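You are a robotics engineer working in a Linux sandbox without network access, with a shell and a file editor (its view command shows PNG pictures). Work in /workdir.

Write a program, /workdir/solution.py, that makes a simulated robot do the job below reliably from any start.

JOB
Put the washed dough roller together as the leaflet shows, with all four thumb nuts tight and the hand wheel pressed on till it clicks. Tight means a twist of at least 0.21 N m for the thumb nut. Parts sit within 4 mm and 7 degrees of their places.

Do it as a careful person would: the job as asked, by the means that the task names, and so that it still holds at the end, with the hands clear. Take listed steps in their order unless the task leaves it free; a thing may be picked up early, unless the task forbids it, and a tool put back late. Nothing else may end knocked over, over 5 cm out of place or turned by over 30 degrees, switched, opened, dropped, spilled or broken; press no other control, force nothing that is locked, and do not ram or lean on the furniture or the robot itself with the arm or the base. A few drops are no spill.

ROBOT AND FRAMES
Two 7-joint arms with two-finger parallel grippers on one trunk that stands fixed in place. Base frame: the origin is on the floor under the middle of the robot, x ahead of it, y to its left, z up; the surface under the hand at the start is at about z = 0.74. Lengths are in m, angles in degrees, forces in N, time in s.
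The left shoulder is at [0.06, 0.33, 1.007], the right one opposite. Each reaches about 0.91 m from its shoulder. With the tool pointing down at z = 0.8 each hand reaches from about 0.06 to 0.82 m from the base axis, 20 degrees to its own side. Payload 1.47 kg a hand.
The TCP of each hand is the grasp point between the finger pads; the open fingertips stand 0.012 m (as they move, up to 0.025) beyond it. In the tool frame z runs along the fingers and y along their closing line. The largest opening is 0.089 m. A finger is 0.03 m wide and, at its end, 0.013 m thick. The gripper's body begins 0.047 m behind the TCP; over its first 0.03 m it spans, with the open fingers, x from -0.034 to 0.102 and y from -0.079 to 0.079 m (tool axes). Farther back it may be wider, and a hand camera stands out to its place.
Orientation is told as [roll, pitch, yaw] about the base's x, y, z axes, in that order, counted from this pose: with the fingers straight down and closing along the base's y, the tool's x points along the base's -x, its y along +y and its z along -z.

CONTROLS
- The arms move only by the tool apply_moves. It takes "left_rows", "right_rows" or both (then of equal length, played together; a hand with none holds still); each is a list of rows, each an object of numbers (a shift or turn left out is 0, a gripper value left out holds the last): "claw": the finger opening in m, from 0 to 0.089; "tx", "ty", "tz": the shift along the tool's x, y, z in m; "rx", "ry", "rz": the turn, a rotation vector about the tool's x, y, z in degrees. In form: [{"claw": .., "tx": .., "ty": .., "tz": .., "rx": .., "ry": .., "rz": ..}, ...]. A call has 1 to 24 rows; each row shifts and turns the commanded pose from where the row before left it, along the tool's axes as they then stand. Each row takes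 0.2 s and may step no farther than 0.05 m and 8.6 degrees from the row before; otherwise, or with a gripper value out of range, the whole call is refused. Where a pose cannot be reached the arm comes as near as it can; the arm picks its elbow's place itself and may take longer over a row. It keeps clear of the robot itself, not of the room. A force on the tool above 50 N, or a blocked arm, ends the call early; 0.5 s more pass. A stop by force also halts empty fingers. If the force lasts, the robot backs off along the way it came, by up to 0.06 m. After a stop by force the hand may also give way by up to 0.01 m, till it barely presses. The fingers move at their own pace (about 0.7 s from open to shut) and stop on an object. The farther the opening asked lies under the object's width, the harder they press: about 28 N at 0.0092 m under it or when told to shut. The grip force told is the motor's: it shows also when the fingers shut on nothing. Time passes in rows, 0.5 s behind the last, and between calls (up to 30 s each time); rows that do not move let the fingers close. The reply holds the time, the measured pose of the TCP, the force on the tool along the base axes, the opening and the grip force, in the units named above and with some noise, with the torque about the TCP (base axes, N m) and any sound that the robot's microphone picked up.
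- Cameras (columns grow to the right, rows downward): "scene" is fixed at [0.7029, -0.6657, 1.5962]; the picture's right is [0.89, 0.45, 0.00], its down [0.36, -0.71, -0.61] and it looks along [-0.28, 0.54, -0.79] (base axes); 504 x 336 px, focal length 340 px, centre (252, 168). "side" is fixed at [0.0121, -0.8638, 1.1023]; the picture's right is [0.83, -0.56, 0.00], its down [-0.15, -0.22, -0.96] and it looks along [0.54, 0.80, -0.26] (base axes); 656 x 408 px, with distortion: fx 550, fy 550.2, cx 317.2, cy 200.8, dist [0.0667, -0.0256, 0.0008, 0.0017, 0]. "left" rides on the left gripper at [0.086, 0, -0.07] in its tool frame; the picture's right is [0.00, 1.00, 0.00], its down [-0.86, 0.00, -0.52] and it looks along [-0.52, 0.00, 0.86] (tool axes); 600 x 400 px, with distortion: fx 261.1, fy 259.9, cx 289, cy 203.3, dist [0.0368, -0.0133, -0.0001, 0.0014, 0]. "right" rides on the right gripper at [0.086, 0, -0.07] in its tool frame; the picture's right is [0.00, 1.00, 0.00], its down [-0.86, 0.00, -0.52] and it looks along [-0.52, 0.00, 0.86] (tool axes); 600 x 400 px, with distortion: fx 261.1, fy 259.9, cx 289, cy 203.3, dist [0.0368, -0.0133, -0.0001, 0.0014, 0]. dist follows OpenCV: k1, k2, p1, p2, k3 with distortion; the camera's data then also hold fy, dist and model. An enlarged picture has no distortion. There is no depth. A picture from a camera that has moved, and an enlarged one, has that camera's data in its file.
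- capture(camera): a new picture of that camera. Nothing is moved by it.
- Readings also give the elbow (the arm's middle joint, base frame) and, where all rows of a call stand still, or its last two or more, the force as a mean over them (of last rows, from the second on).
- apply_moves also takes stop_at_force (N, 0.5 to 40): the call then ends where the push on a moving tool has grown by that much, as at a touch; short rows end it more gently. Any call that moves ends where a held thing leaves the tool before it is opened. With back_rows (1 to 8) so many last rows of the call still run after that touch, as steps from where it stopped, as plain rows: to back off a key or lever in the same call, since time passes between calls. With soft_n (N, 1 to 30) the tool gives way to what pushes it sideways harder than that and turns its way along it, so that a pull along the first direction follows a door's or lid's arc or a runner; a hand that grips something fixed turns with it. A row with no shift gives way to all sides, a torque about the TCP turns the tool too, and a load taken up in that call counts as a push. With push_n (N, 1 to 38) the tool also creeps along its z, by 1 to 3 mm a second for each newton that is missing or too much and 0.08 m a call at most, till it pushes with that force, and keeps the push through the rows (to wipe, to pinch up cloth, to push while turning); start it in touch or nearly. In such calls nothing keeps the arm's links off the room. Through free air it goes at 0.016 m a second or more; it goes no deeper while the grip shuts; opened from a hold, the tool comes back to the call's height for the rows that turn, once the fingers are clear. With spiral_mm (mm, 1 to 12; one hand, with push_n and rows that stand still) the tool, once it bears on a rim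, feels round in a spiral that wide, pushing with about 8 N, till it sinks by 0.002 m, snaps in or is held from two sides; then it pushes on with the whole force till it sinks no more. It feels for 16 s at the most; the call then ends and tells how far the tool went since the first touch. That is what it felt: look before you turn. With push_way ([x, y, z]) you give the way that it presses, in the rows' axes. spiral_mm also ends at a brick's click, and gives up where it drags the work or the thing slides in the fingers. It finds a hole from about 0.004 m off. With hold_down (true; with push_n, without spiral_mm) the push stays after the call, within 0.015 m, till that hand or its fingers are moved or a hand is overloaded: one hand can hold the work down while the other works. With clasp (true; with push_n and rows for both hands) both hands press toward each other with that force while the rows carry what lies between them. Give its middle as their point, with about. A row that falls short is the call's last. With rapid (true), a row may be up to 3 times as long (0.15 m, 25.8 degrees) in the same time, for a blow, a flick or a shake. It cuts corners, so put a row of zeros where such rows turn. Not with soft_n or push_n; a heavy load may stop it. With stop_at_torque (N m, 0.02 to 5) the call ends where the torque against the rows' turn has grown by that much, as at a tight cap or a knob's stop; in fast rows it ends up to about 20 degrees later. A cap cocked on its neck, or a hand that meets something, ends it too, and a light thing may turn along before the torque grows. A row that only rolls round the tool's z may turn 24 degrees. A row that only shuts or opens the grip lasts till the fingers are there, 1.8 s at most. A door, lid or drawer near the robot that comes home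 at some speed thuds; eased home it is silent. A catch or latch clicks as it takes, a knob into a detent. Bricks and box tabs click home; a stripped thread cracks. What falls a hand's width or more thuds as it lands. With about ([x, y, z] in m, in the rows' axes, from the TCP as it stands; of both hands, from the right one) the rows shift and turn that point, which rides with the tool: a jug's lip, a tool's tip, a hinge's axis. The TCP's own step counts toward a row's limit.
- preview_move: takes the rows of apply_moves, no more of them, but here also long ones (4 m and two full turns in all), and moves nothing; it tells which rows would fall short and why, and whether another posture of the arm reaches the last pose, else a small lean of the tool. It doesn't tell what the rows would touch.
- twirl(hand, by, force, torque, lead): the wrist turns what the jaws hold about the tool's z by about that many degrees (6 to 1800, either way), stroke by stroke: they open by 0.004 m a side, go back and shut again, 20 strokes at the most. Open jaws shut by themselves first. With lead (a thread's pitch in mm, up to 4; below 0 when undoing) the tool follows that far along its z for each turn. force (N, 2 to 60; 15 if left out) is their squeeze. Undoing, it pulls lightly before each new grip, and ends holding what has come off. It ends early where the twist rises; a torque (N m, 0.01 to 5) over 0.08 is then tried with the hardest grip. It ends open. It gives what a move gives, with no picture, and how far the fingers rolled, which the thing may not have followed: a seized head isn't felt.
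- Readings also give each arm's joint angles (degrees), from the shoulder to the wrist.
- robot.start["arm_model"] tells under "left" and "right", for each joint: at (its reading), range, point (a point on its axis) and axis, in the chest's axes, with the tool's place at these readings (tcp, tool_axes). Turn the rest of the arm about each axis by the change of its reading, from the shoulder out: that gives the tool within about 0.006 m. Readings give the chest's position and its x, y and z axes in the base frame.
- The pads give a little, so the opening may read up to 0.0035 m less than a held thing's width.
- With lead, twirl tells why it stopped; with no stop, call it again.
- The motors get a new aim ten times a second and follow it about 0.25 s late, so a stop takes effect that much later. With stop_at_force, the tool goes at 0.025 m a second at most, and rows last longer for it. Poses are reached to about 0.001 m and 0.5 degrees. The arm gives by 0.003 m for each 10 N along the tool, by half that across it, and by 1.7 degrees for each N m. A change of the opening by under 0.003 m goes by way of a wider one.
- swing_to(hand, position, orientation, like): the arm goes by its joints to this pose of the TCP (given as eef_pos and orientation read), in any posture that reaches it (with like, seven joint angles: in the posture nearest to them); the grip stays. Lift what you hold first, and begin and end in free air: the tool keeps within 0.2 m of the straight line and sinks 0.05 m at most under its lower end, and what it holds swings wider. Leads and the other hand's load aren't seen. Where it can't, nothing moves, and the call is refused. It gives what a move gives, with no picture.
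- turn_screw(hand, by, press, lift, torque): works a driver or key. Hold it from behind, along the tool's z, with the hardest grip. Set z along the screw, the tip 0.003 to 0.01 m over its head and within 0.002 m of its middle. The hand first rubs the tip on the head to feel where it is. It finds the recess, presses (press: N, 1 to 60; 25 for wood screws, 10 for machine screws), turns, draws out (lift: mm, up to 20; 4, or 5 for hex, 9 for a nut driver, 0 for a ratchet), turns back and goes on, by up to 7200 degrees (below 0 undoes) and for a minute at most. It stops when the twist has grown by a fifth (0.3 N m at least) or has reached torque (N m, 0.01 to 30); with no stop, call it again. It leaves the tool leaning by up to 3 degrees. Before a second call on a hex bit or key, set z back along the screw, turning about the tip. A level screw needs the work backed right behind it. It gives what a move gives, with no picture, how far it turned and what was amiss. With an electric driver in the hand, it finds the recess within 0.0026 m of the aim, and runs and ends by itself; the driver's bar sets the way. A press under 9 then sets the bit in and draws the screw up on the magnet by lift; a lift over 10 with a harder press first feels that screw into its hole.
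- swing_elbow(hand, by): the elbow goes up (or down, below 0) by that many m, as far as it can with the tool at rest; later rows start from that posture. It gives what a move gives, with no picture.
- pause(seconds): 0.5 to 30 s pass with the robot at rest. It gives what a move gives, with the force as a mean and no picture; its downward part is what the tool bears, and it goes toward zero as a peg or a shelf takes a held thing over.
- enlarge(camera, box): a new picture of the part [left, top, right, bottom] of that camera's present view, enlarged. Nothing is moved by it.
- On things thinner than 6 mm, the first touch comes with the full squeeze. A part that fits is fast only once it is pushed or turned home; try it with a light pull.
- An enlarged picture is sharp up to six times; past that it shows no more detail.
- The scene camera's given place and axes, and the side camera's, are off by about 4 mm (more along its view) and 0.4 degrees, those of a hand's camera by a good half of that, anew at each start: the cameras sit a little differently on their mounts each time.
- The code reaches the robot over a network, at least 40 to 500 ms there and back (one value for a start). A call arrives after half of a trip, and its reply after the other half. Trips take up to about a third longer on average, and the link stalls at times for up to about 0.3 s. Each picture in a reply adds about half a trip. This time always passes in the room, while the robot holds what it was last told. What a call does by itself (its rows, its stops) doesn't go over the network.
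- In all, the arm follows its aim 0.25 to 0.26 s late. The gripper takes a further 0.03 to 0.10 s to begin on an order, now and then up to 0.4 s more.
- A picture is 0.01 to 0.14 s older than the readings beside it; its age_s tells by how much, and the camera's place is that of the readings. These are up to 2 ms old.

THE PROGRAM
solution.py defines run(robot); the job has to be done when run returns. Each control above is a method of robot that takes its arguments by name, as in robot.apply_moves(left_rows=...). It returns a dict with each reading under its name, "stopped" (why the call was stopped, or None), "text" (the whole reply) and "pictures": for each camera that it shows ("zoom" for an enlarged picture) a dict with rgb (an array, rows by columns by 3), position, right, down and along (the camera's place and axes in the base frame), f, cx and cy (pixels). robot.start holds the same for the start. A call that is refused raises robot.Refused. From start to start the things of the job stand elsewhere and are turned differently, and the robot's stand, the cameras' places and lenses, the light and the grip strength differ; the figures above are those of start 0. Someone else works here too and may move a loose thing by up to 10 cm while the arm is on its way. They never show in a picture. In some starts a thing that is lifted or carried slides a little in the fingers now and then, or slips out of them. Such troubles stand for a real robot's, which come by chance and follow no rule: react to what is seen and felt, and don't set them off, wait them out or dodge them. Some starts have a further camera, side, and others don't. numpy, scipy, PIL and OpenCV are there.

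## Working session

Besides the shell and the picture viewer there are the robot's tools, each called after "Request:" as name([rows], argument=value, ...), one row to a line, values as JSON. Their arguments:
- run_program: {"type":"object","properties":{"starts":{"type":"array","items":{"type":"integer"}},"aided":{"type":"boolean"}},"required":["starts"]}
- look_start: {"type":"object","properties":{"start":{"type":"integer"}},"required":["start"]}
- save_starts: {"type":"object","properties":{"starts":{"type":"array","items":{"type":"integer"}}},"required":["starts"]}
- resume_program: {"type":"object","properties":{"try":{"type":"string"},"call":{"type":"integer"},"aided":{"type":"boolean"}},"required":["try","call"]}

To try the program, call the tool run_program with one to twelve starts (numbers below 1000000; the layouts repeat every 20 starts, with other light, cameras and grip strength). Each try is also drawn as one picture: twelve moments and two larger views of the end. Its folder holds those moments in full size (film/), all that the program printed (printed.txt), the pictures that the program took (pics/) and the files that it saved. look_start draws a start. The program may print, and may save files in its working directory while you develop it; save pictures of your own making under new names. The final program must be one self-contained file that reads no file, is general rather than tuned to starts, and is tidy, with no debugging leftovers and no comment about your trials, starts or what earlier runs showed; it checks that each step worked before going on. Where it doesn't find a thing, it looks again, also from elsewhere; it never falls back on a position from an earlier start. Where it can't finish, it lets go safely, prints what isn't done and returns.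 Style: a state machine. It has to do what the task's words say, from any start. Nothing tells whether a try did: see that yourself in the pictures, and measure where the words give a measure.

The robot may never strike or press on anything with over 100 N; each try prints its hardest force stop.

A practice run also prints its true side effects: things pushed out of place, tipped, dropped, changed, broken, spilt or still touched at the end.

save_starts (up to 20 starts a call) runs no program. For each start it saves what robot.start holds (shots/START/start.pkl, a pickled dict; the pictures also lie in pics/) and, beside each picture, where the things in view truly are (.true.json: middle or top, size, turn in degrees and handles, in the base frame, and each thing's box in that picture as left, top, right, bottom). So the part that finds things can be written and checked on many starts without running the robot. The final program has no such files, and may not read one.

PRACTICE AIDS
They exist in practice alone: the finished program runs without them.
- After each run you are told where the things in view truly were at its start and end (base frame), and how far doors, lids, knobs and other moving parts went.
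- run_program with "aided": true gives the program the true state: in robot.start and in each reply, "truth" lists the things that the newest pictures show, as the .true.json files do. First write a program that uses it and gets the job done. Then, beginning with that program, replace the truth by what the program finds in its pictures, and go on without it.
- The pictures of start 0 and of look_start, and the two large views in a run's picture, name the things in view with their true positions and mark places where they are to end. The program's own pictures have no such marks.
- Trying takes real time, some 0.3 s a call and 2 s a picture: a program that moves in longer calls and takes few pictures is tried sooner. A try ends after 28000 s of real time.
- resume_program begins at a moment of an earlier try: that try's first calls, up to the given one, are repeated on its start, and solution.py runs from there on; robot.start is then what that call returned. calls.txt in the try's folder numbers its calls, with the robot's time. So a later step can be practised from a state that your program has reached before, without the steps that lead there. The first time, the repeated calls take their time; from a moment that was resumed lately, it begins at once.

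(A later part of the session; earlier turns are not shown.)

```bash
cd /workdir && cat src/36_relief.py src/40_scene.py src/45_plan.py
```

```text
# ------------------------------------------------------------------ room to move in

class Relief:
    """The height of everything on the table, on a grid of 1 mm."""
    LOW, SIZE, CELL, UNIT = np.array([0.0, -0.85]), np.array([1100, 1750]), 0.001, 0.0001

    def __init__(self, bodies, ground=None):
        self.heights = np.zeros(self.SIZE[::-1], np.int16) if ground is None else ground.heights.copy()
        self.grown = {0: self.heights}
        for shape, at in bodies:
            for solid in shape.solids:
                self.add(solid, at)

    def cells(self, points):
        return np.clip((points[..., :2] - self.LOW) / self.CELL + 0.5, 0, self.SIZE - 1).astype(int)

    def add(self, solid, at):
        cells = self.cells(carry(at, solid.corners))
        (left, near), (right, far) = cells.min(0), cells.max(0) + 1
        x = self.LOW[0] + np.arange(left, right) * self.CELL
        y = self.LOW[1] + np.arange(near, far)[:, None] * self.CELL
        top, bottom = np.inf, -np.inf
        for normal, offset in zip(solid.planes[:, :3] @ at[:3, :3].T, solid.planes[:, 3]):
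            rise = normal[2] if abs(normal[2]) > 1e-6 else 1e-6
            height = (normal @ at[:3, 3] - offset - normal[0] * x - normal[1] * y) / rise
            top, bottom = (np.minimum(top, height), bottom) if rise > 0 else (top, np.maximum(bottom, height))
        window = self.heights[near:far, left:right]
        window[:] = np.maximum(window, np.where(top >= bottom, (top - TABLE) / self.UNIT + 0.5, 0))

    def lift(self, points, margin=0.0):
        """How far the points must rise to be over all that lies within the margin, sideways, of them."""
        cells = round(margin / self.CELL)
        if cells not in self.grown:
            form = cv2.MORPH_ELLIPSE if 1 < cells < 10 else cv2.MORPH_RECT
            self.grown[cells] = cv2.dilate(self.heights, cv2.getStructuringElement(form, (2 * cells + 1,) * 2))
        column, row = self.cells(points).T
        return (TABLE + self.grown[cells][row, column] * self.UNIT - points[:, 2]).max()

    def rested(self, shape, at):
        return moved(at, self.lift(carry(at, shape.points)) * Z)

    def tightness(self, tool, width, opening):
        """How little room the hand has at this pose as it closes on a part; infinite if it has none."""
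        fingers, rest = (carry(tool, points) for points in hand_skin(hand_at(width), hand_at(opening)))
        cost = 0.0
        for margin, more in ((0.005, 0.3), (0.003, 0.8), (0.002, 1.2), (0.001, np.inf)):
            if self.lift(fingers, margin) < -0.0012:
                break
            cost += more
        for margin, more in ((0.009, 0.8), (0.005, 1.2), (0.003, 2.0), (0.002, np.inf)) if cost < np.inf else ():
            if self.lift(rest, margin) < -margin:
                break
            cost += more
        return cost

    def route(self, arm, goal, opening, load=()):
        """Two poses, over the hand and over the goal, between which the hand and its load clear everything."""
        points = np.vstack([*hand_skin(hand_at(arm.width), hand_at(opening)), np.reshape(load, (-1, 3))])[::2]
        height = min(arm.now[2, 3], goal[2, 3])
        while True:
            ends = [arm.pulled_in(moved(at, (height - at[2, 3]) * Z)) if height > at[2, 3] + 0.002 else at
                    for at in (arm.now, goal)]
            lack = max(self.lift(carry(at, points), 0.02) for at in [ends[0], *arm.line(*ends), *arm.sweep(*ends)]) + 0.02
            if lack < 0 or height >= TABLE + 0.38:
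                return ends
            height = min(height + min(lack, 0.06) + 0.006, TABLE + 0.38)


# ------------------------------------------------------------------ what is where

@dataclass(eq=False)
class Thing:
    """A part on the table; until it is `exact`, only its place is known, and that roughly."""
    kind: Kind
    at: np.ndarray
    exact: bool = True

    @property
    def body(self):
        return self.kind.shape if self.exact else self.kind.bulk, self.at

    @property
    def middle(self):
        return carry(self.at, self.kind.core)

    def surroundings(self, margin):
        return carry(self.at, box(*zip(self.kind.shape.middle - self.kind.shape.half - margin,
                                       self.kind.shape.middle + self.kind.shape.half + margin)).corners)


class Scene:
    """The base, the parts fitted to it, the loose parts, and everything else that is on the table."""
    BASE_FREEDOM = freedom((0.004, 0.004, 0.00005), (0, 0, 2.5))

    def __init__(self):
        self.base, self.fitted, self.loose = None, [], []
        self.leaflet, self.cradles, self.blanks = [], [], []
        self.front, self.ground, self.reliefs = 0.2, Relief([]), {}

    def bodies(self, without=None):
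        machine = [self.base.body] if self.base else []
        machine += [(step.kind.shape, self.base.at @ step.seat) for step in self.fitted]
        return machine + [thing.body for thing in self.loose if thing is not without]

    def relief(self, without=None):
        bodies = self.bodies(without)
        key = self.ground, *(at.tobytes() for _, at in bodies)
        if key not in self.reliefs:
            self.reliefs = {key: Relief(bodies, self.ground)}
        return self.reliefs[key]

    def read(self, views, wanted):
        """Finds the base, the wanted parts (a count for each kind) and the lie of the ground in the views."""
        self.find_base(views)
        self.loose = []
        self.leaflet = find_leaflet(views) or self.leaflet
        self.front = self.find_front(views)
        hidden = [(Shape([solid]), UPRIGHT) for solid in self.leaflet]
        chart = self.chart(views, 0.003, self.bodies() + hidden, self.front - 0.04)
        for kind in wanted:
            if not kind.patch:
                self.find_large(chart, kind, wanted[kind])
        if not self.fitted:
            lying = [freedom(0.002, (0 if thing.kind.grips is ROLLER_GRIPS else 1, 1, 2), thing.at[:3, :3])
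                     for thing in self.loose]
            calibrate([self.base, *self.loose], [self.BASE_FREEDOM, *lying], views, (0.001, 0.0005, 0.0003, 0))
        chart = self.chart(views, 0.002, self.bodies() + hidden, self.front + 0.002)
        self.map_ground(chart)
        for kind in sorted(wanted, key=lambda kind: -kind.patch):
            if kind.patch:
                self.find_small(chart, kind, wanted[kind])
        self.cradles = self.cradles or [thing.body for thing in self.loose
                                        if thing.kind in (STEEL_ROLLER, WOODEN_ROLLER, BAR, WHEEL)]

    def chart(self, views, cell, known, near):
        middle = self.base.at[1, 3]
        return Chart(views, (near, middle - 0.68), (0.90, middle + 0.66), cell, known)

    def find_base(self, views):
        shape, found = BASE.shape, Fit(None)
        upper = [(step.kind.shape, step.seat) for step in self.fitted]
        if self.base:
            found = fit(shape, self.base.at, views, [(part, self.base.at @ seat) for part, seat in upper],
                        self.BASE_FREEDOM)
        if found.support < 0.4:
            chart = Chart(views, (0.15, -0.45), (0.85, 0.55), 0.004)
            for guess in outline_guesses(chart, shape, standing(shape, UPRIGHT, TABLE), range(0, 180, 6), 3):
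                found = best_of([found, fit(shape, guess, views, [(part, guess @ seat) for part, seat in upper],
                                            self.BASE_FREEDOM)])
        if found.at is None:
            raise Trouble("the base is not to be seen")
        base = Thing(BASE, found.at)
        if not self.fitted:
            calibrate([base], [self.BASE_FREEDOM], views, (0.003, 0.002, 0.0015, 0.001, 0.0005))
            found = fit(shape, base.at, views, [], self.BASE_FREEDOM, wide=False)
        if found.support < 0.25:
            raise Trouble("the base is not to be seen")
        if self.base and self.base.at[:3, 0] @ base.at[:3, 0] < 0:
            base.at = base.at @ turn(Z, 180)
        self.base = base

    def find_front(self, views):
        """The table's front edge: where the dark floor gives way to the light top."""
        middle = self.base.at[1, 3]
        chart = Chart(views, (0.12, middle - 0.35), (self.base.at[0, 3], middle + 0.35), 0.003)
        shade, weight = chart.blend(TABLE, View.shade)
        seen = weight > 0.25
        rises = (np.diff(shade.mean(2), axis=1) * (seen[:, 1:] & seen[:, :-1])).mean(0)
        return chart.places((ndimage.gaussian_filter1d(rises, 1).argmax() + 0.5, 0))[0]

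    def find_large(self, chart, kind, count):
        rolls = kind.grips is ROLLER_GRIPS
        for rest in kind.rests:
            resting = standing(kind.shape, rest, BOARD_TOP + (0.002 if kind is BAR else -0.003))
            yaws = range(0, 360 if kind is STEEL_ROLLER or rest is not UPRIGHT else 180, 6)
            fits = []
            for guess in outline_guesses(chart, kind.shape, resting, yaws, count + 3):
                axes, lever = (guess @ inverse(rest))[:3, :3], -guess[:3, :3] @ kind.shape.middle
                loose = freedom((0.005, 0.005, 0.008), (0 if rolls else 3, 3, 3), axes, lever)
                fits.append(fit(kind.shape, guess, chart.views, self.bodies(), loose))
            for found in sorted(fits, key=lambda found: -found.support):
                thing = Thing(kind, found.at)
                taken = any(np.linalg.norm(thing.middle - other.middle) < 0.03 for other in self.loose)
                if count and found.support > 0.34 and found.count > 100 and not taken:
                    self.loose.append(thing)
                    chart.hide([thing.body])
                    count -= 1
            if not count:
                return

    def find_small(self, chart, kind, count):
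        height = kind.shape.half[2]
        guesses = patch_guesses(chart, kind.shape.solids[0].colour, kind.patch,
                                [ground + 1.2 * height for ground in (TABLE, BOARD_TOP)], count + 4)

        def promise(guess):
            return guess[1] - 0.3 * sum(np.linalg.norm((guess[0] - blank)[:2]) < 0.015 for blank in self.blanks)

        guesses = [guess for guess in guesses if self.ground.lift(guess[0][None]) < 0.01]
        for place, _ in sorted(guesses, key=promise, reverse=True)[:count]:
            at = self.ground.rested(kind.shape, pose(place - kind.core))
            self.loose.append(Thing(kind, at, exact=False))
            chart.hide([self.loose[-1].body])

    def map_ground(self, chart):
        """Maps the boards and the clutter; the room to the left of the boards is unknown and kept out of."""
        wood, weight = chart.blend(BOARD_TOP, lambda view: view.likeness(WOOD))
        boards = [cv2.boxPoints(cv2.minAreaRect(outline)) for outline in chart.patches(wood > 128, 0.07, 0.09)]
        odd = (weight > 0.25) & (wood / 255 + chart.colour(PLAIN, TABLE) + chart.colour(BLACK, TABLE) < 0.4)
        odd = cv2.fillPoly(odd.astype(np.uint8), [board.astype(np.int32) for board in boards], 0) if boards else odd
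        clutter = [prism(chart.places(cv2.approxPolyDP(cv2.convexHull(outline), 1.5, True)[:, 0]), TABLE + 0.055)
                   for outline in chart.patches(odd, 0.02, 0.05)]
        boards = [prism(chart.places(board), BOARD_TOP) for board in boards]
        left = max([self.base.at[1, 3] + 0.40] + [board.corners[:, 1].max() for board in boards]) + 0.16
        beyond = box((0, 1.1), (left, left + 0.3), (TABLE, TABLE + 0.6))
        self.ground = Relief([(Shape([*boards, *clutter, *self.leaflet, beyond]), UPRIGHT)])
        chart.hide([(Shape([solid]), UPRIGHT) for solid in clutter])

    def orient(self, thing, views):
        """Finds out from close views how a small part lies."""
        shape, core, blockers, found = thing.kind.shape, thing.kind.core, self.bodies(thing), Fit(thing.at)
        ground = self.relief(thing)
        for batch, degrees in zip(thing.kind.orientations, ((8, 8, 13), 15)):
            rough = []
            for turned in batch:
                start = moved(turned, thing.middle - carry(turned, core))
                start = moved(start, np.clip(ground.lift(carry(start, shape.points)), -0.006, 0.006) * Z)
                loose = freedom(0.0045, degrees, lever=-turned[:3, :3] @ core)
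                rough.append(search(shape, start, views, [], loose, most=110, draws=600))
            for start in sorted(rough, key=lambda each: -each.support)[:6]:
                loose = freedom(0.0015, 6, lever=-start.at[:3, :3] @ core)
                found = best_of([found, fit(shape, start.at, views, blockers, loose)])
            if found.support > 0.56:
                break
        return found

    def clearings(self, arms, radius):
        """The flattest open places: one for each arm and one for both."""
        relief, stride = Relief(self.cradles, self.relief()), 5
        heights = relief.heights[::stride, ::stride] * relief.UNIT + TABLE
        places = relief.LOW + np.dstack(np.mgrid[:heights.shape[0], :heights.shape[1]][::-1]) * stride * relief.CELL
        room = sum(ndimage.distance_transform_edt((np.abs(heights - level) < 0.001) & (places[..., 0] > self.front))
                   for level in (TABLE, BOARD_TOP)) * stride * relief.CELL
        awkward = [np.maximum(np.abs(np.linalg.norm(places - arm.shoulder[:2], axis=2) - 0.45) - 0.12, 0) for arm in arms]
        far = np.linalg.norm(places - self.base.at[:2, 3], axis=2)
        scores = np.minimum(room, radius + 0.015) + 0.3 * np.minimum(room, radius + 0.05) - 0.03 * far
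        return [places.reshape(-1, 2)[np.argmax(scores - 0.4 * cost)] for cost in (sum(awkward), *awkward)]


# ------------------------------------------------------------------ planning

PICK_ROOM, RELEASE_ROOM = (0.018, 0.011, 0.006), (0.009, 0.005)


@dataclass(eq=False)
class Spot:
    """A pose that a part is taken from or brought to, and where, from there, it waits on the way."""
    at: np.ndarray
    waiting: np.ndarray
    step: Step = None


@dataclass
class Stance:
    """How a hand stands at a spot, and how far its fingers open there."""
    cost: float = np.inf
    tool: np.ndarray = None
    opening: float = 0.0


@dataclass
class Plan:
    cost: float = np.inf
    arm: Arm = None
    grip: Grip = None
    pick: Stance = None
    goal: Spot = None


def on_table(at):
    return Spot(at, 0.055 * Z)


def seat_of(step, base):
    """The step's spot; the part waits before its entry, and higher than the rods."""
    waiting = (step.entry + 0.008) * np.array(step.out, float)
    waiting[2] = ROD_TOP + 0.022 - carry(step.seat, step.kind.shape.corners)[:, 2].min()
    return Spot(base.at @ step.seat, base.at[:3, :3] @ waiting, step)


class Planner:
    """Chooses arm, grip and stances for one part.

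    The hand may stay short of its stance by `give`; if it is `staying`, it keeps its present orientation.
    """

    def __init__(self, arms, scene, part, give=0.0, staying=False):
        self.arms, self.scene, self.kind, self.give, self.staying = arms, scene, part.kind, give, staying
        self.relief, self.stances = scene.relief(part), {}

    def stance(self, arm, spot, grip, rooms):
        key = arm, spot, grip, rooms
        if key not in self.stances:
            options, best = [], Stance()
            for same in self.kind.symmetries:
                tool = spot.at @ same @ grip.at
                if tool[2, 2] < -0.47 and abs(tool[2, 1]) < 0.52 and not (self.staying and apart(tool, arm.now)[1] > 20):
                    lean = np.degrees(np.arccos(min(-tool[2, 2], 1))) / 40 + 3 * abs(tool[2, 1])
                    options.append((lean + max(arm.strain(tool), arm.strain(moved(tool, spot.waiting))), tool))
            for (cost, tool), (rank, room) in itertools.product(sorted(options, key=lambda o: o[0]), enumerate(rooms)):
                cost, opening = cost + 0.4 * rank, grip.width + room
                if cost < best.cost and not grip.fouls(self.kind.shape, opening):
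                    cost += self.relief.tightness(moved(tool, self.give * Z), grip.width, opening)
                    best = Stance(cost, tool, opening) if cost < best.cost else best
            self.stances[key] = best
        return self.stances[key]

    def direct(self, origin, goals):
        """The best way to bring the part to a goal in one grip; `goals` gives the cost that follows each."""
        best, least = Plan(), min(goals.values(), default=np.inf)
        for grip, arm in itertools.product(sorted(self.kind.grips, key=lambda grip: grip.cost), self.arms):
            if grip.cost + least >= best.cost:
                break
            pick = self.stance(arm, origin, grip, PICK_ROOM)
            for goal, onward in goals.items():
                cost = grip.cost + pick.cost + onward
                if cost < best.cost:
                    cost += self.stance(arm, goal, grip, RELEASE_ROOM).cost
                    best = Plan(cost, arm, grip, pick, goal) if cost < best.cost else best
        return best

    def lay_bys(self):
        """Spots on open ground where the part can be set down."""
        shape, spots = self.kind.shape, []
        for place in self.scene.clearings(self.arms, np.linalg.norm(shape.half)):
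            for turned in products(turns(Z, 45), self.kind.rests):
                at = self.relief.rested(shape, moved(turned, np.r_[place, TABLE] - carry(turned, shape.middle)))
                points = carry(at, shape.points)
                level = abs(points[:, 2].min() - TABLE - self.relief.lift(np.r_[place, TABLE][None])) < 0.001
                new = all(max(apart(at @ same, spot.at)) > 0.05 for spot in spots[-24:] for same in self.kind.symmetries)
                if level and new and self.relief.lift(points, 0.009) < 0.001 and points[:, 0].min() > self.scene.front:
                    spots.append(on_table(at))
        return spots

    def plan(self, origin, seats, relays=True):
        """Straight to a seat if that goes well enough; else by way of lay-bys, to change the grip or the hand."""
        goals, spots = dict.fromkeys(seats, 0.0), []
        best = self.direct(origin, goals)
        for bearable in (9, 18) if relays else ():
            if best.cost > bearable:
                spots = spots or self.lay_bys()
                goals = {spot: 3 + self.direct(spot, goals).cost for spot in spots}
                best = min(best, self.direct(origin, goals), key=lambda plan: plan.cost)
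        return best


def has_room(arm, tool, relief):
    """Whether the arm can hold its hand there, well clear of everything."""
    return arm.strain(tool) < np.inf and relief.lift(carry(tool, hand_skin(hand_at(WIDEST))[1][::4]), 0.02) < -0.02


def vantages(arm, thing, scene, count, avoid=()):
    """Tool poses from which the hand camera has a good look at the thing, each from another side."""
    relief, blockers = scene.relief(), scene.bodies(thing)
    probes = carry(thing.at, thing.kind.shape.points[::len(thing.kind.shape.points) // 30])
    options = []
    for off, ahead, aside in itertools.product(range(-120, 121, 40), (25, 6), (-26, -13, 0, 13, 26)):
        tool = looking_at(thing.middle, arm.bearing(thing.at) + 180 + off, 0.29, 0, ahead, aside)
        if has_room(arm, tool, relief):
            eye = carry(tool, CAMERA_MOUNT[:3, 3])
            way = unit(thing.middle - eye)
            hidden = 1 - in_sight(eye, probes, blockers).mean()
            options.append((4 * hidden + 3 * (1 + way[2]) + 0.3 * arm.strain(tool), tool, way))
    chosen, ways, last = [], [unit(thing.middle - view.eye[:3, 3]) for view in avoid], arm.now
    for _ in range(count if options else 0):
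        def cost(option):
            angle = min([np.degrees(np.arccos(min(option[2] @ other, 1))) for other in ways] + [32])
            trip = np.linalg.norm(option[1][:3, 3] - last[:3, 3]) + abs(arm.roll_for(option[1]) - arm.roll_for(last)) / 250
            return option[0] + trip - angle / 12
        _, last, way = min(options, key=cost)
        chosen.append(last)
        ways.append(way)
    return chosen
```

```bash
cd /workdir && cat src/50_job.py
```

```text
# ------------------------------------------------------------------ the job

class State(enum.Enum):
    """Each state is carried out by the method of Assembly that bears its name."""
    SURVEY = "find the base and the parts"
    CHOOSE = "choose the next part and look at it closely"
    PLAN = "choose the hand, the grip and the seat"
    PICK = "take the part"
    CARRY = "bring it before its seat"
    INSERT = "slide it in"
    TIGHTEN = "run a nut down and tighten it"
    PRESS = "press the wheel on"
    RELEASE = "let go"
    CHECK = "see that the part sits right"
    SET_DOWN = "put the part on the table"
    RECOVER = "get clear after trouble"
    FINISH = "take the hands away"
    END = "return"


# Rounds of survey views for the left arm: the point looked at (x, and y from the base), yaw, tilt.
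# The right arm's are their mirror images.
SURVEYS = [
    [((0.50, 0.32), 90, -10), ((0.52, 0.28), 190, -10), ((0.50, 0.0), 270, 0), ((0.47, 0.0), 150, 5), ((0.58, 0.0), 30, 15)],
    [((0.62, 0.36), 80, 8), ((0.42, 0.38), 150, -8), ((0.40, 0.12), 240, -5), ((0.56, 0.02), 200, -5), ((0.66, 0.14), 50, 12)],
    [((0.44, 0.44), 100, 0), ((0.64, 0.30), 200, -12), ((0.62, 0.18), 285, 10), ((0.42, -0.05), 220, 5), ((0.48, 0.12), 60, -5)],
]
PROBES = [(0, 0), (0, 0), (1, 0), (-1, 0), (0, 1), (0, -1), (1.4, 1.4), (-1.4, -1.4), (1.4, -1.4), (-1.4, 1.4)]
MOST_TROUBLES = 8
STROKE, NUT_TORQUE = 300, 0.30
WHEEL_HOME_PUSH, MOST_WHEEL_PUSH = 4, 17


class Assembly:
    """The state machine that works through the leaflet."""

    def __init__(self, robot):
        self.robot, self.scene = robot, Scene()
        self.arms = [Arm(robot, side) for side in ("left", "right")]
        self.arm, self.todo = self.arms[0], list(LEAFLET)
        self.part = self.plan_made = self.grip = self.goal = self.aim = None
        self.close_views, self.surveys, self.troubles = [], 0, 0
        self.left_at = None  # how far short of its seat the part was left, while that is still to be checked
        self.fast = False

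    def run(self):
        state = State.SURVEY
        while state is not State.END:
            try:
                state = getattr(self, state.name.lower())()
            except (Trouble, self.robot.Refused) as trouble:
                print(f"Trouble in trying to {state.value}: {trouble}")
                state = self.after_trouble(state, trouble)
        for name, count in collections.Counter(step.kind.name for step in self.todo).items():
            print(f"Not done: {count} x {name}")
        if not self.todo:
            print("The dough roller is put together.")

    def after_trouble(self, state, trouble):
        self.troubles += 1
        if state is State.FINISH or self.troubles > MOST_TROUBLES + 3:
            return State.END
        if isinstance(trouble, Dropped):
            self.grip = None
            if state in (State.INSERT, State.PRESS):
                self.left_at = self.short_of(self.aim.tool)
        if self.left_at is not None:
            self.grip = None
        return State.SET_DOWN if self.grip and state is not State.SET_DOWN else State.RECOVER

    # -------------------------------------------------------------- moves and looks that the states share

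    def home(self, arm):
        middle = self.scene.base.at[1, 3] if self.scene.base else 0.0
        place = pose((0.24, min(middle + 0.45, 0.5) if arm.sign > 0 else -0.5, 1.08))
        return upright_tool(place[:3, 3], arm.bearing(place) + 180 + np.clip(arm.roll, -60, 60))

    def work_with(self, arm):
        """Takes the other hand out of this one's way."""
        for other in self.arms:
            if other is not arm and apart(other.now, self.home(other))[0] > 0.12:
                self.cross(other, self.home(other))
        self.arm = arm

    def travel(self, arm, goal, claw=None):
        self.work_with(arm)
        self.cross(arm, goal, claw)

    def cross(self, arm, goal, claw=None):
        """Takes the hand up, across and down to the goal; on the way the fingers go to the opening `claw`."""
        load = carry(inverse(self.grip.at), self.part.kind.shape.points) if self.grip else ()
        raised, over = self.scene.relief().route(arm, goal, claw or arm.width, load)
        stopped = raised is not arm.now and arm.move(*arm.line(arm.now, raised))
        self.check_hold()
        stopped = stopped or arm.swing(over)
        self.check_hold()
        if over is not goal:
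            stopped = stopped or arm.move(*arm.line(arm.now, goal), claw=claw)
            self.check_hold()
        if stopped or (np.array(apart(arm.now, goal)) > (0.012, 5)).any():
            arm.shunned.append(goal)
            raise Trouble(f"the {arm.side} hand did not get there ({stopped or 'out of reach'})")
        if claw and abs(arm.width - claw) > 0.0012:
            arm.fingers(claw)

    def check_hold(self):
        if self.grip and self.arm.width < self.grip.width - 0.0045:
            raise Dropped(f"the {self.part.kind.name} has left the fingers")

    def look_at(self, thing, count, avoid=()):
        """Close views of a thing, by the hand at work unless the other one is much nearer."""
        views = []
        for arm in sorted(self.arms, key=lambda arm: np.linalg.norm(thing.middle - arm.shoulder) - 0.15 * (arm is self.arm)):
            for tool in vantages(arm, thing, self.scene, count - len(views), [*avoid, *views]):
                self.travel(arm, tool)
                views.append(arm.camera.take(thing.surroundings(0.025)))
        if not views:
            raise Trouble(f"there is no good look at the {thing.kind.name}")
        return views

    def out(self):
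        return self.scene.base.at[:3, :3] @ self.goal.step.out if self.goal.step else Z

    def short_of(self, tool):
        return (self.arm.now[:3, 3] - tool[:3, 3]) @ self.out()

    # -------------------------------------------------------------- finding

    def survey(self):
        views = [] if self.surveys else [arm.camera.first for arm in self.arms]
        middle = self.scene.base.at[1, 3] if self.scene.base else red_middle([arm.camera.first for arm in self.arms])
        outlooks, self.surveys = SURVEYS[self.surveys % len(SURVEYS)], self.surveys + 1
        for arm in sorted(self.arms, key=lambda arm: arm is not self.arm):
            for (x, y), yaw, tilt in outlooks:
                tool = arm.pulled_in(looking_at(np.array([x, middle + arm.sign * y, TABLE]), arm.sign * yaw, 0.40, tilt))
                if has_room(arm, tool, self.scene.relief()):
                    with contextlib.suppress(Trouble):
                        self.travel(arm, tool, claw=WIDEST)
                        views.append(arm.camera.take())
        self.scene.read(views, collections.Counter(step.kind for step in self.todo))
        if not self.scene.fitted:
            self.choose_wheel_side()
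        return State.CHOOSE

    def choose_wheel_side(self):
        """The base is the same both ways round: the wheel goes to the end where it is easier to press on."""
        scene, costs = self.scene, []
        wheels = [thing for thing in scene.loose if thing.kind is WHEEL] or [scene.base]
        nearest = min(self.arms, key=lambda arm: np.linalg.norm(wheels[0].middle - arm.shoulder))
        scene.fitted = LEAFLET[:-1]
        planner = Planner(self.arms, scene, Thing(WHEEL, UPRIGHT))
        scene.fitted = []
        for same in BASE.symmetries:
            seat = seat_of(LEAFLET[-1], Thing(BASE, scene.base.at @ same))
            costs.append(min(grip.cost + planner.stance(arm, seat, grip, RELEASE_ROOM).cost + 5 * (arm is not nearest)
                             for grip in WHEEL.grips for arm in self.arms))
        scene.base.at = scene.base.at @ BASE.symmetries[np.argmin(costs)]

    def choose(self):
        if not self.todo:
            return State.FINISH
        kind = self.todo[0].kind
        parts = [thing for thing in self.scene.loose if thing.kind is kind]
        if not parts:
            raise Trouble(f"no {kind.name} is to be seen")
        self.part, self.close_views = parts[0], []
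        if kind.patch:
            self.scene.blanks.append(self.part.middle)
            self.close_views = self.look_at(self.part, 2)
            found = self.scene.orient(self.part, self.close_views)
            if found.support < 0.42:
                raise Trouble(f"the {kind.name} is not where it was seen")
            self.scene.blanks.pop()
            self.part.at, self.part.exact = found.at, True
        return State.PLAN

    def plan(self):
        steps = [step for step in self.todo if step.kind is self.part.kind] if self.left_at is None else [self.goal.step]
        seats = [seat_of(step, self.scene.base) for step in steps]
        for _ in range(8):
            planner = Planner(self.arms, self.scene, self.part)
            plan = planner.plan(on_table(self.part.at), seats, relays=self.left_at is None)
            if not plan.arm:
                break
            take, put = plan.pick.tool, planner.stance(plan.arm, plan.goal, plan.grip, RELEASE_ROOM).tool
            self.work_with(plan.arm)
            if plan.arm.can_reach(take, put):
                self.plan_made, self.goal = plan, plan.goal
                return State.PICK
            plan.arm.shunned.append(put if plan.arm.can_reach(take) else take)
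        raise Trouble(f"there is no way to bring the {self.part.kind.name} to its seat")

    # -------------------------------------------------------------- handling

    def pick(self):
        plan, part, scene = self.plan_made, self.part, self.scene
        arm, grip, shape = plan.arm, plan.grip, part.kind.shape
        back = way_off(plan.pick.tool)
        self.travel(arm, moved(plan.pick.tool, 0.055 * back), claw=plan.pick.opening)
        view, others, lever = arm.camera.take(), scene.bodies(part), part.at[:3, 3] - part.middle
        loose = freedom(0.0012, 3, lever=lever) if self.close_views else freedom((0.002, 0.002, 0.0005), (0.3, 0.3, 1.5), lever=lever)
        found = fit(shape, part.at, [view, *self.close_views], others, loose)
        if fit(shape, found.at, [view], others, 0.4 * loose, wide=False).support < 0.2:
            raise Trouble(f"the {part.kind.name} is no longer there")
        tool, part.at = found.at @ inverse(part.at) @ plan.pick.tool, found.at
        stopped = arm.move(moved(tool, 0.05 * back), moved(tool, 0.008 * back), step=0.01, stop_at_force=5)
        stopped = stopped or arm.move(tool, step=0.0025, stop_at_force=5)
        if stopped and apart(arm.now, tool)[0] > 0.005:
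            arm.shunned.append(tool)
            raise Trouble(f"the fingers met something on their way to the {part.kind.name}")
        if not stopped:
            arm.settle(tool, 0.001)
        off = (inverse(tool) @ arm.now)[:3, 3] * (1, 0, 1)
        arm.fingers(0)
        if abs(arm.width - grip.width) > 0.004:
            arm.fingers(plan.pick.opening)
            raise Trouble(f"the fingers did not close on the {part.kind.name} as they should")
        self.grip = Grip(inverse(part.at) @ tool @ pose(off), grip.width)
        scene.loose.remove(part)
        if self.left_at is not None:
            self.take_aim(staying=True)
            return State.PRESS if part.kind is WHEEL else State.INSERT
        arm.move(moved(arm.now, 0.025 * Z), step=0.007)
        self.check_hold()
        return State.CARRY if self.goal.step else State.SET_DOWN

    def take_aim(self, staying=False):
        """Works out how the hand must stand at the goal, with the part as it now lies in the fingers."""
        if self.goal.step:
            self.goal = seat_of(self.goal.step, self.scene.base)
        planner = Planner(self.arms, self.scene, self.part, 0.003, staying)
        self.aim = planner.stance(self.arm, self.goal, self.grip, RELEASE_ROOM)
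        if self.aim.tool is None:
            raise Trouble(f"the {self.part.kind.name} cannot be brought home in this grip")

    def measure(self):
        """One look shows how the part lies in the fingers, and that the base has stayed where it was."""
        view, shape, base = self.arm.camera.take(), self.part.kind.shape, self.scene.base
        start = view.tool @ inverse(self.grip.at)
        lever, across = start[:3, 3] - carry(view.tool, 0.015 * Z), view.tool[:3, 1]
        crosswise = unit(np.cross(across, carry(start, self.part.kind.core) - view.eye[:3, 3]))
        axes = np.array([crosswise, across, np.cross(crosswise, across)]).T
        held = steady_or_shifted(shape, start, view, [], freedom((0.001, 0.0002, 0.0004), (0.2, 1, 0.2), axes, lever),
                                 freedom((0.007, 0.0003, 0.005), (0.5, 10, 0.5), axes, lever))
        if held.support < 0.25:
            raise Trouble(f"it is not clear how the {self.part.kind.name} lies in the fingers")
        self.grip = Grip(inverse(held.at) @ view.tool, self.grip.width)
        found = steady_or_shifted(BASE.shape, base.at, view, self.scene.bodies()[1:] + [(shape, held.at)],
                                  freedom((0.0003, 0.0003, 0.0001), (0, 0, 0.1)), Scene.BASE_FREEDOM)
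        if found.count > 30 and found.support < 0.15:
            raise Trouble("the base is no longer where it was")
        if found.support > 0.5 and (np.array(apart(found.at, base.at)) > (0.0015, 1)).any():
            base.at = found.at

    def carry(self):
        self.take_aim()
        for _ in range(3):
            self.travel(self.arm, moved(self.aim.tool, self.goal.waiting))
            self.measure()
            self.take_aim()
            if (np.array(apart(self.arm.now, moved(self.aim.tool, self.goal.waiting))) < (0.006, 4)).all():
                return State.INSERT
        raise Trouble(f"the {self.part.kind.name} keeps shifting in the fingers")

    def push(self, seat, force):
        """Moves in toward the seat till the force grows by that much; slowly where a touch is to be expected."""
        step, depths = self.goal.step, [self.short_of(seat)]
        end = step.short - 0.004 * step.out[2]
        while depths[-1] > end:
            near = min(abs(depths[-1] - step.entry), abs(depths[-1] - step.short)) < 0.012
            depths.append(max(depths[-1] - (0.002 if near else 0.008), end))
        self.arm.move(*(moved(seat, depth * self.out()) for depth in depths[1:] or [end]), stop_at_force=force)
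        self.check_hold()

    def insert(self):
        arm, step, out = self.arm, self.goal.step, self.out()
        across, arm.heard, self.fast = self.scene.base.at[:3, 1], "", False
        for first, second in PROBES:
            seat = moved(self.aim.tool, 0.0018 * (first * across + second * np.cross(out, across)))
            mouth = moved(seat, (step.entry + 0.004) * out)
            stopped = arm.move(moved(seat, self.goal.waiting) if self.short_of(mouth) > 0.02 else mouth, mouth,
                               step=0.01, stop_at_force=5)
            self.check_hold()
            if stopped:
                raise Trouble(f"the {step.kind.name} met something on the way to its seat")
            self.left_at = None
            arm.settle(mouth, along=out)
            self.push(seat, 5)
            if self.short_of(seat) < max(step.entry - 0.008, step.short + 0.003) and self.work_in(seat):
                self.left_at = step.short
                return {NUT: State.TIGHTEN, WHEEL: State.PRESS}.get(step.kind, State.RELEASE)
            if not self.draw_out(seat, np.clip(arm.force @ out, 0, 25) + 12):
                return State.RELEASE
            self.measure()
            self.take_aim(staying=True)
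        raise Trouble(f"the {step.kind.name} does not go in")

    def work_in(self, seat):
        """Eases a part that has begun to go in but binds, giving way to what pushes it sideways."""
        arm, out = self.arm, self.out()
        for force in (7, 10, 13, 16):
            if self.short_of(seat) < self.goal.step.short + 0.0025:
                return True
            sideways = arm.force - (arm.force @ out) * out
            seat = moved(seat, np.clip(0.0003 * sideways, -0.001, 0.001))
            arm.move(moved(seat, (self.short_of(seat) + 0.003) * out))
            self.push(seat, force)
        return self.short_of(seat) < self.goal.step.short + 0.0025

    def tighten(self):
        """Runs the nut down stroke by stroke, with the hand upright over the rod, then twists it tight."""
        arm, seat = self.arm, self.goal.at
        down = (seat @ NUT.grips[0].at)[:3, 3]

        def centred():
            return upright_tool(down + self.left_at * Z, lean_and_yaw(arm.now)[1])

        if not self.grip or (np.array(apart(arm.now, centred())) > (0.0025, 2.5)).any():
            if self.grip:
                self.let_go()
            arm = min(self.arms, key=lambda arm: np.linalg.norm(down - arm.shoulder) - 0.1 * (arm is self.arm))
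            start = upright_tool(down + self.left_at * Z, arm.bearing(seat) + 180 + 130)
            self.travel(arm, moved(start, 0.04 * Z), claw=0.044)
            if arm.move(start, step=0.01, stop_at_force=5):
                raise Trouble("the fingers met something on their way to the nut")
            arm.settle(start, 0.001)
        self.grip = None
        for _ in range(14):
            degrees = max(arm.roll + STROKE / 2, 10)
            count = int(degrees / 24) + 1
            sink = min(THREAD_PITCH * degrees / 360, self.left_at)
            stopped = arm.play([{"claw": 0.025}] + [{"rz": degrees / count, "tz": sink / count}] * count, stop_at_torque=0.12)
            if arm.width < 0.026:
                raise Trouble("the nut is not on its rod")
            if stopped:
                arm.read(self.robot.twirl(hand=arm.side, by=360, force=15, torque=NUT_TORQUE, lead=1000 * THREAD_PITCH))
                self.fast = "torque" in (arm.reply["stopped"] or "")
                if self.fast:
                    return State.RELEASE
            self.left_at -= sink
            degrees = STROKE / 2 - arm.roll
            count = int(abs(degrees) / 24) + 1
            arm.play([{"claw": 0.038}] + [{"rz": -degrees / count}] * count)
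            arm.settle(centred(), 0.001)
        raise Trouble("the nut does not get tight")

    def press(self):
        """Pushes the wheel on, a millimetre at a time, till it has clicked and bears on its stop."""
        arm, out, free = self.arm, self.out(), self.arm.force
        push = 0.0
        while self.short_of(self.aim.tool) > -0.005 and push < (WHEEL_HOME_PUSH if clicked(arm) else MOST_WHEEL_PUSH):
            arm.play([dict(zip(("tx", "ty", "tz"), (-0.001 * out @ arm.now[:3, :3]).tolist()))] + [{"tx": 0.0}] * 2)
            self.check_hold()
            push = (arm.force - free) @ out
        self.fast = clicked(arm)
        if not self.fast and self.draw_out(self.aim.tool, max(push, 0) + 6):
            raise Trouble("the wheel did not click")
        return State.RELEASE

    def draw_out(self, seat, force):
        """Takes the part back out of its way in; where it sticks, it is to be left."""
        depth, goal = self.short_of(seat), moved(seat, (self.goal.step.entry + 0.01) * self.out())
        loosened = moved(self.arm.now, 0.004 * self.out())
        stuck = self.arm.move(*self.arm.between(self.arm.now, loosened, 0.001), goal, step=0.005, stop_at_force=force)
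        self.check_hold()
        self.left_at = depth if stuck else None
        return not stuck

    def let_go(self):
        """Opens the fingers just enough, and lifts the hand off."""
        arm, self.grip = self.arm, None
        if arm.width < self.aim.opening - 0.002:
            arm.fingers(self.aim.opening)
        off = moved(arm.now, 0.02 * way_off(arm.now))
        height = max(self.aim.tool[2, 3] + self.goal.waiting[2] - 0.01, off[2, 3] + 0.01)
        arm.move(*arm.between(arm.now, off, 0.005), moved(off, (height - off[2, 3]) * Z), step=0.03)

    def release(self):
        self.let_go()
        return State.CHECK

    def check(self):
        """Looks for the part in its seat, and failing that on the way into it."""
        step, scene, part, views = self.goal.step, self.scene, self.part, []
        seat, out = scene.base.at @ step.seat, self.out()
        part.at = moved(seat, max(self.left_at, 0) * out if not self.fast else 0 * Z)
        loose = freedom((0.0015, 0.0015, 0.003), 2, seat[:3, :3], part.at[:3, 3] - part.middle)
        if part not in scene.loose:
            scene.loose.insert(0, part)
        for depths in ([0], np.arange(0, step.entry + 0.006, 0.005)):
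            views += self.look_at(part, 2, views)
            found = best_of([fit(step.kind.shape, moved(seat, depth * out), views, scene.bodies(part), loose)
                             for depth in depths])
            seated = found.support > 0.3 and (np.array(apart(found.at, seat)) < (0.0035, 6)).all()
            if seated and (self.fast or step.kind not in (NUT, WHEEL)):
                return self.tick_off(step)
        part.at, self.left_at, self.close_views = found.at, max((found.at[:3, 3] - seat[:3, 3]) @ out, 0), views[-2:]
        self.troubles += 1
        if found.support < 0.42 or self.troubles > MOST_TROUBLES:
            self.left_at = None
            scene.loose.remove(part)
            raise Trouble(f"the {step.kind.name} is not in its seat")
        if step.kind is NUT and self.left_at < step.short + 0.003:
            scene.loose.remove(part)
            return State.TIGHTEN
        return State.PLAN

    def tick_off(self, step):
        self.scene.loose.remove(self.part)
        self.scene.fitted.append(step)
        self.todo.remove(step)
        self.troubles, self.left_at, self.fast = 0, None, False
        for arm in self.arms:
            arm.shunned = []
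        return State.CHOOSE

    def set_down(self):
        """Puts the part on the planned lay-by; after trouble, back where it came from or on any lay-by."""
        arm, planned = self.arm, not self.goal.step
        if not planned:
            planner = Planner(self.arms, self.scene, self.part)
            spots = [on_table(self.part.at)] + ([] if self.part.kind.grips is ROLLER_GRIPS else planner.lay_bys())
            self.goal = min(spots, key=lambda spot: planner.stance(arm, spot, self.grip, RELEASE_ROOM).cost
                            + (spot is not spots[0]))
        self.take_aim()
        self.travel(arm, moved(self.aim.tool, self.goal.waiting))
        if not arm.move(moved(self.aim.tool, 0.01 * Z), step=0.01, stop_at_force=3):
            arm.move(moved(self.aim.tool, -0.012 * Z), step=0.002, stop_at_force=3)
        self.check_hold()
        self.part.at = arm.now @ inverse(self.grip.at)
        self.scene.loose.insert(0, self.part)
        self.let_go()
        return State.CHOOSE if planned else State.RECOVER

    def recover(self):
        """Leaves the hands empty and raised, for a new look."""
        arm = self.arm
        if self.grip:
            arm.move(moved(arm.now, (TABLE - arm.now[2, 3]) * Z), step=0.004, stop_at_force=3)
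            arm.fingers(min(self.grip.width + 0.012, WIDEST))
            self.grip = None
        elif self.left_at is not None and arm.width < self.aim.opening - 0.002:
            arm.fingers(self.aim.opening)
        arm.move(*arm.line(arm.now, arm.pulled_in(moved(arm.now, max(TABLE + 0.27 - arm.now[2, 3], 0.01) * Z))), step=0.02)
        if self.troubles > MOST_TROUBLES:
            return State.FINISH
        return State.SURVEY if self.left_at is None else State.CHECK

    def finish(self):
        self.travel(self.arm, self.home(self.arm))
        return State.END


def clicked(arm):
    return "snap" in arm.heard or "click" in arm.heard


def way_off(tool):
    """The steepest way up that does not take a finger against what lies between them."""
    return unit(Z - tool[2, 1] * tool[:3, 1])


def red_middle(views):
    """About how far to the left the base's red plate lies."""
    chart = Chart(views, (0.2, -0.4), (0.8, 0.5), 0.005)
    red = cv2.blur(chart.colour(RED, TABLE + PLATE_TOP), (31, 31))
    return chart.places(np.unravel_index(red.argmax(), red.shape)[::-1])[1] if red.max() > 0.15 else 0.0


def run(robot):
    Assembly(robot).run()
```

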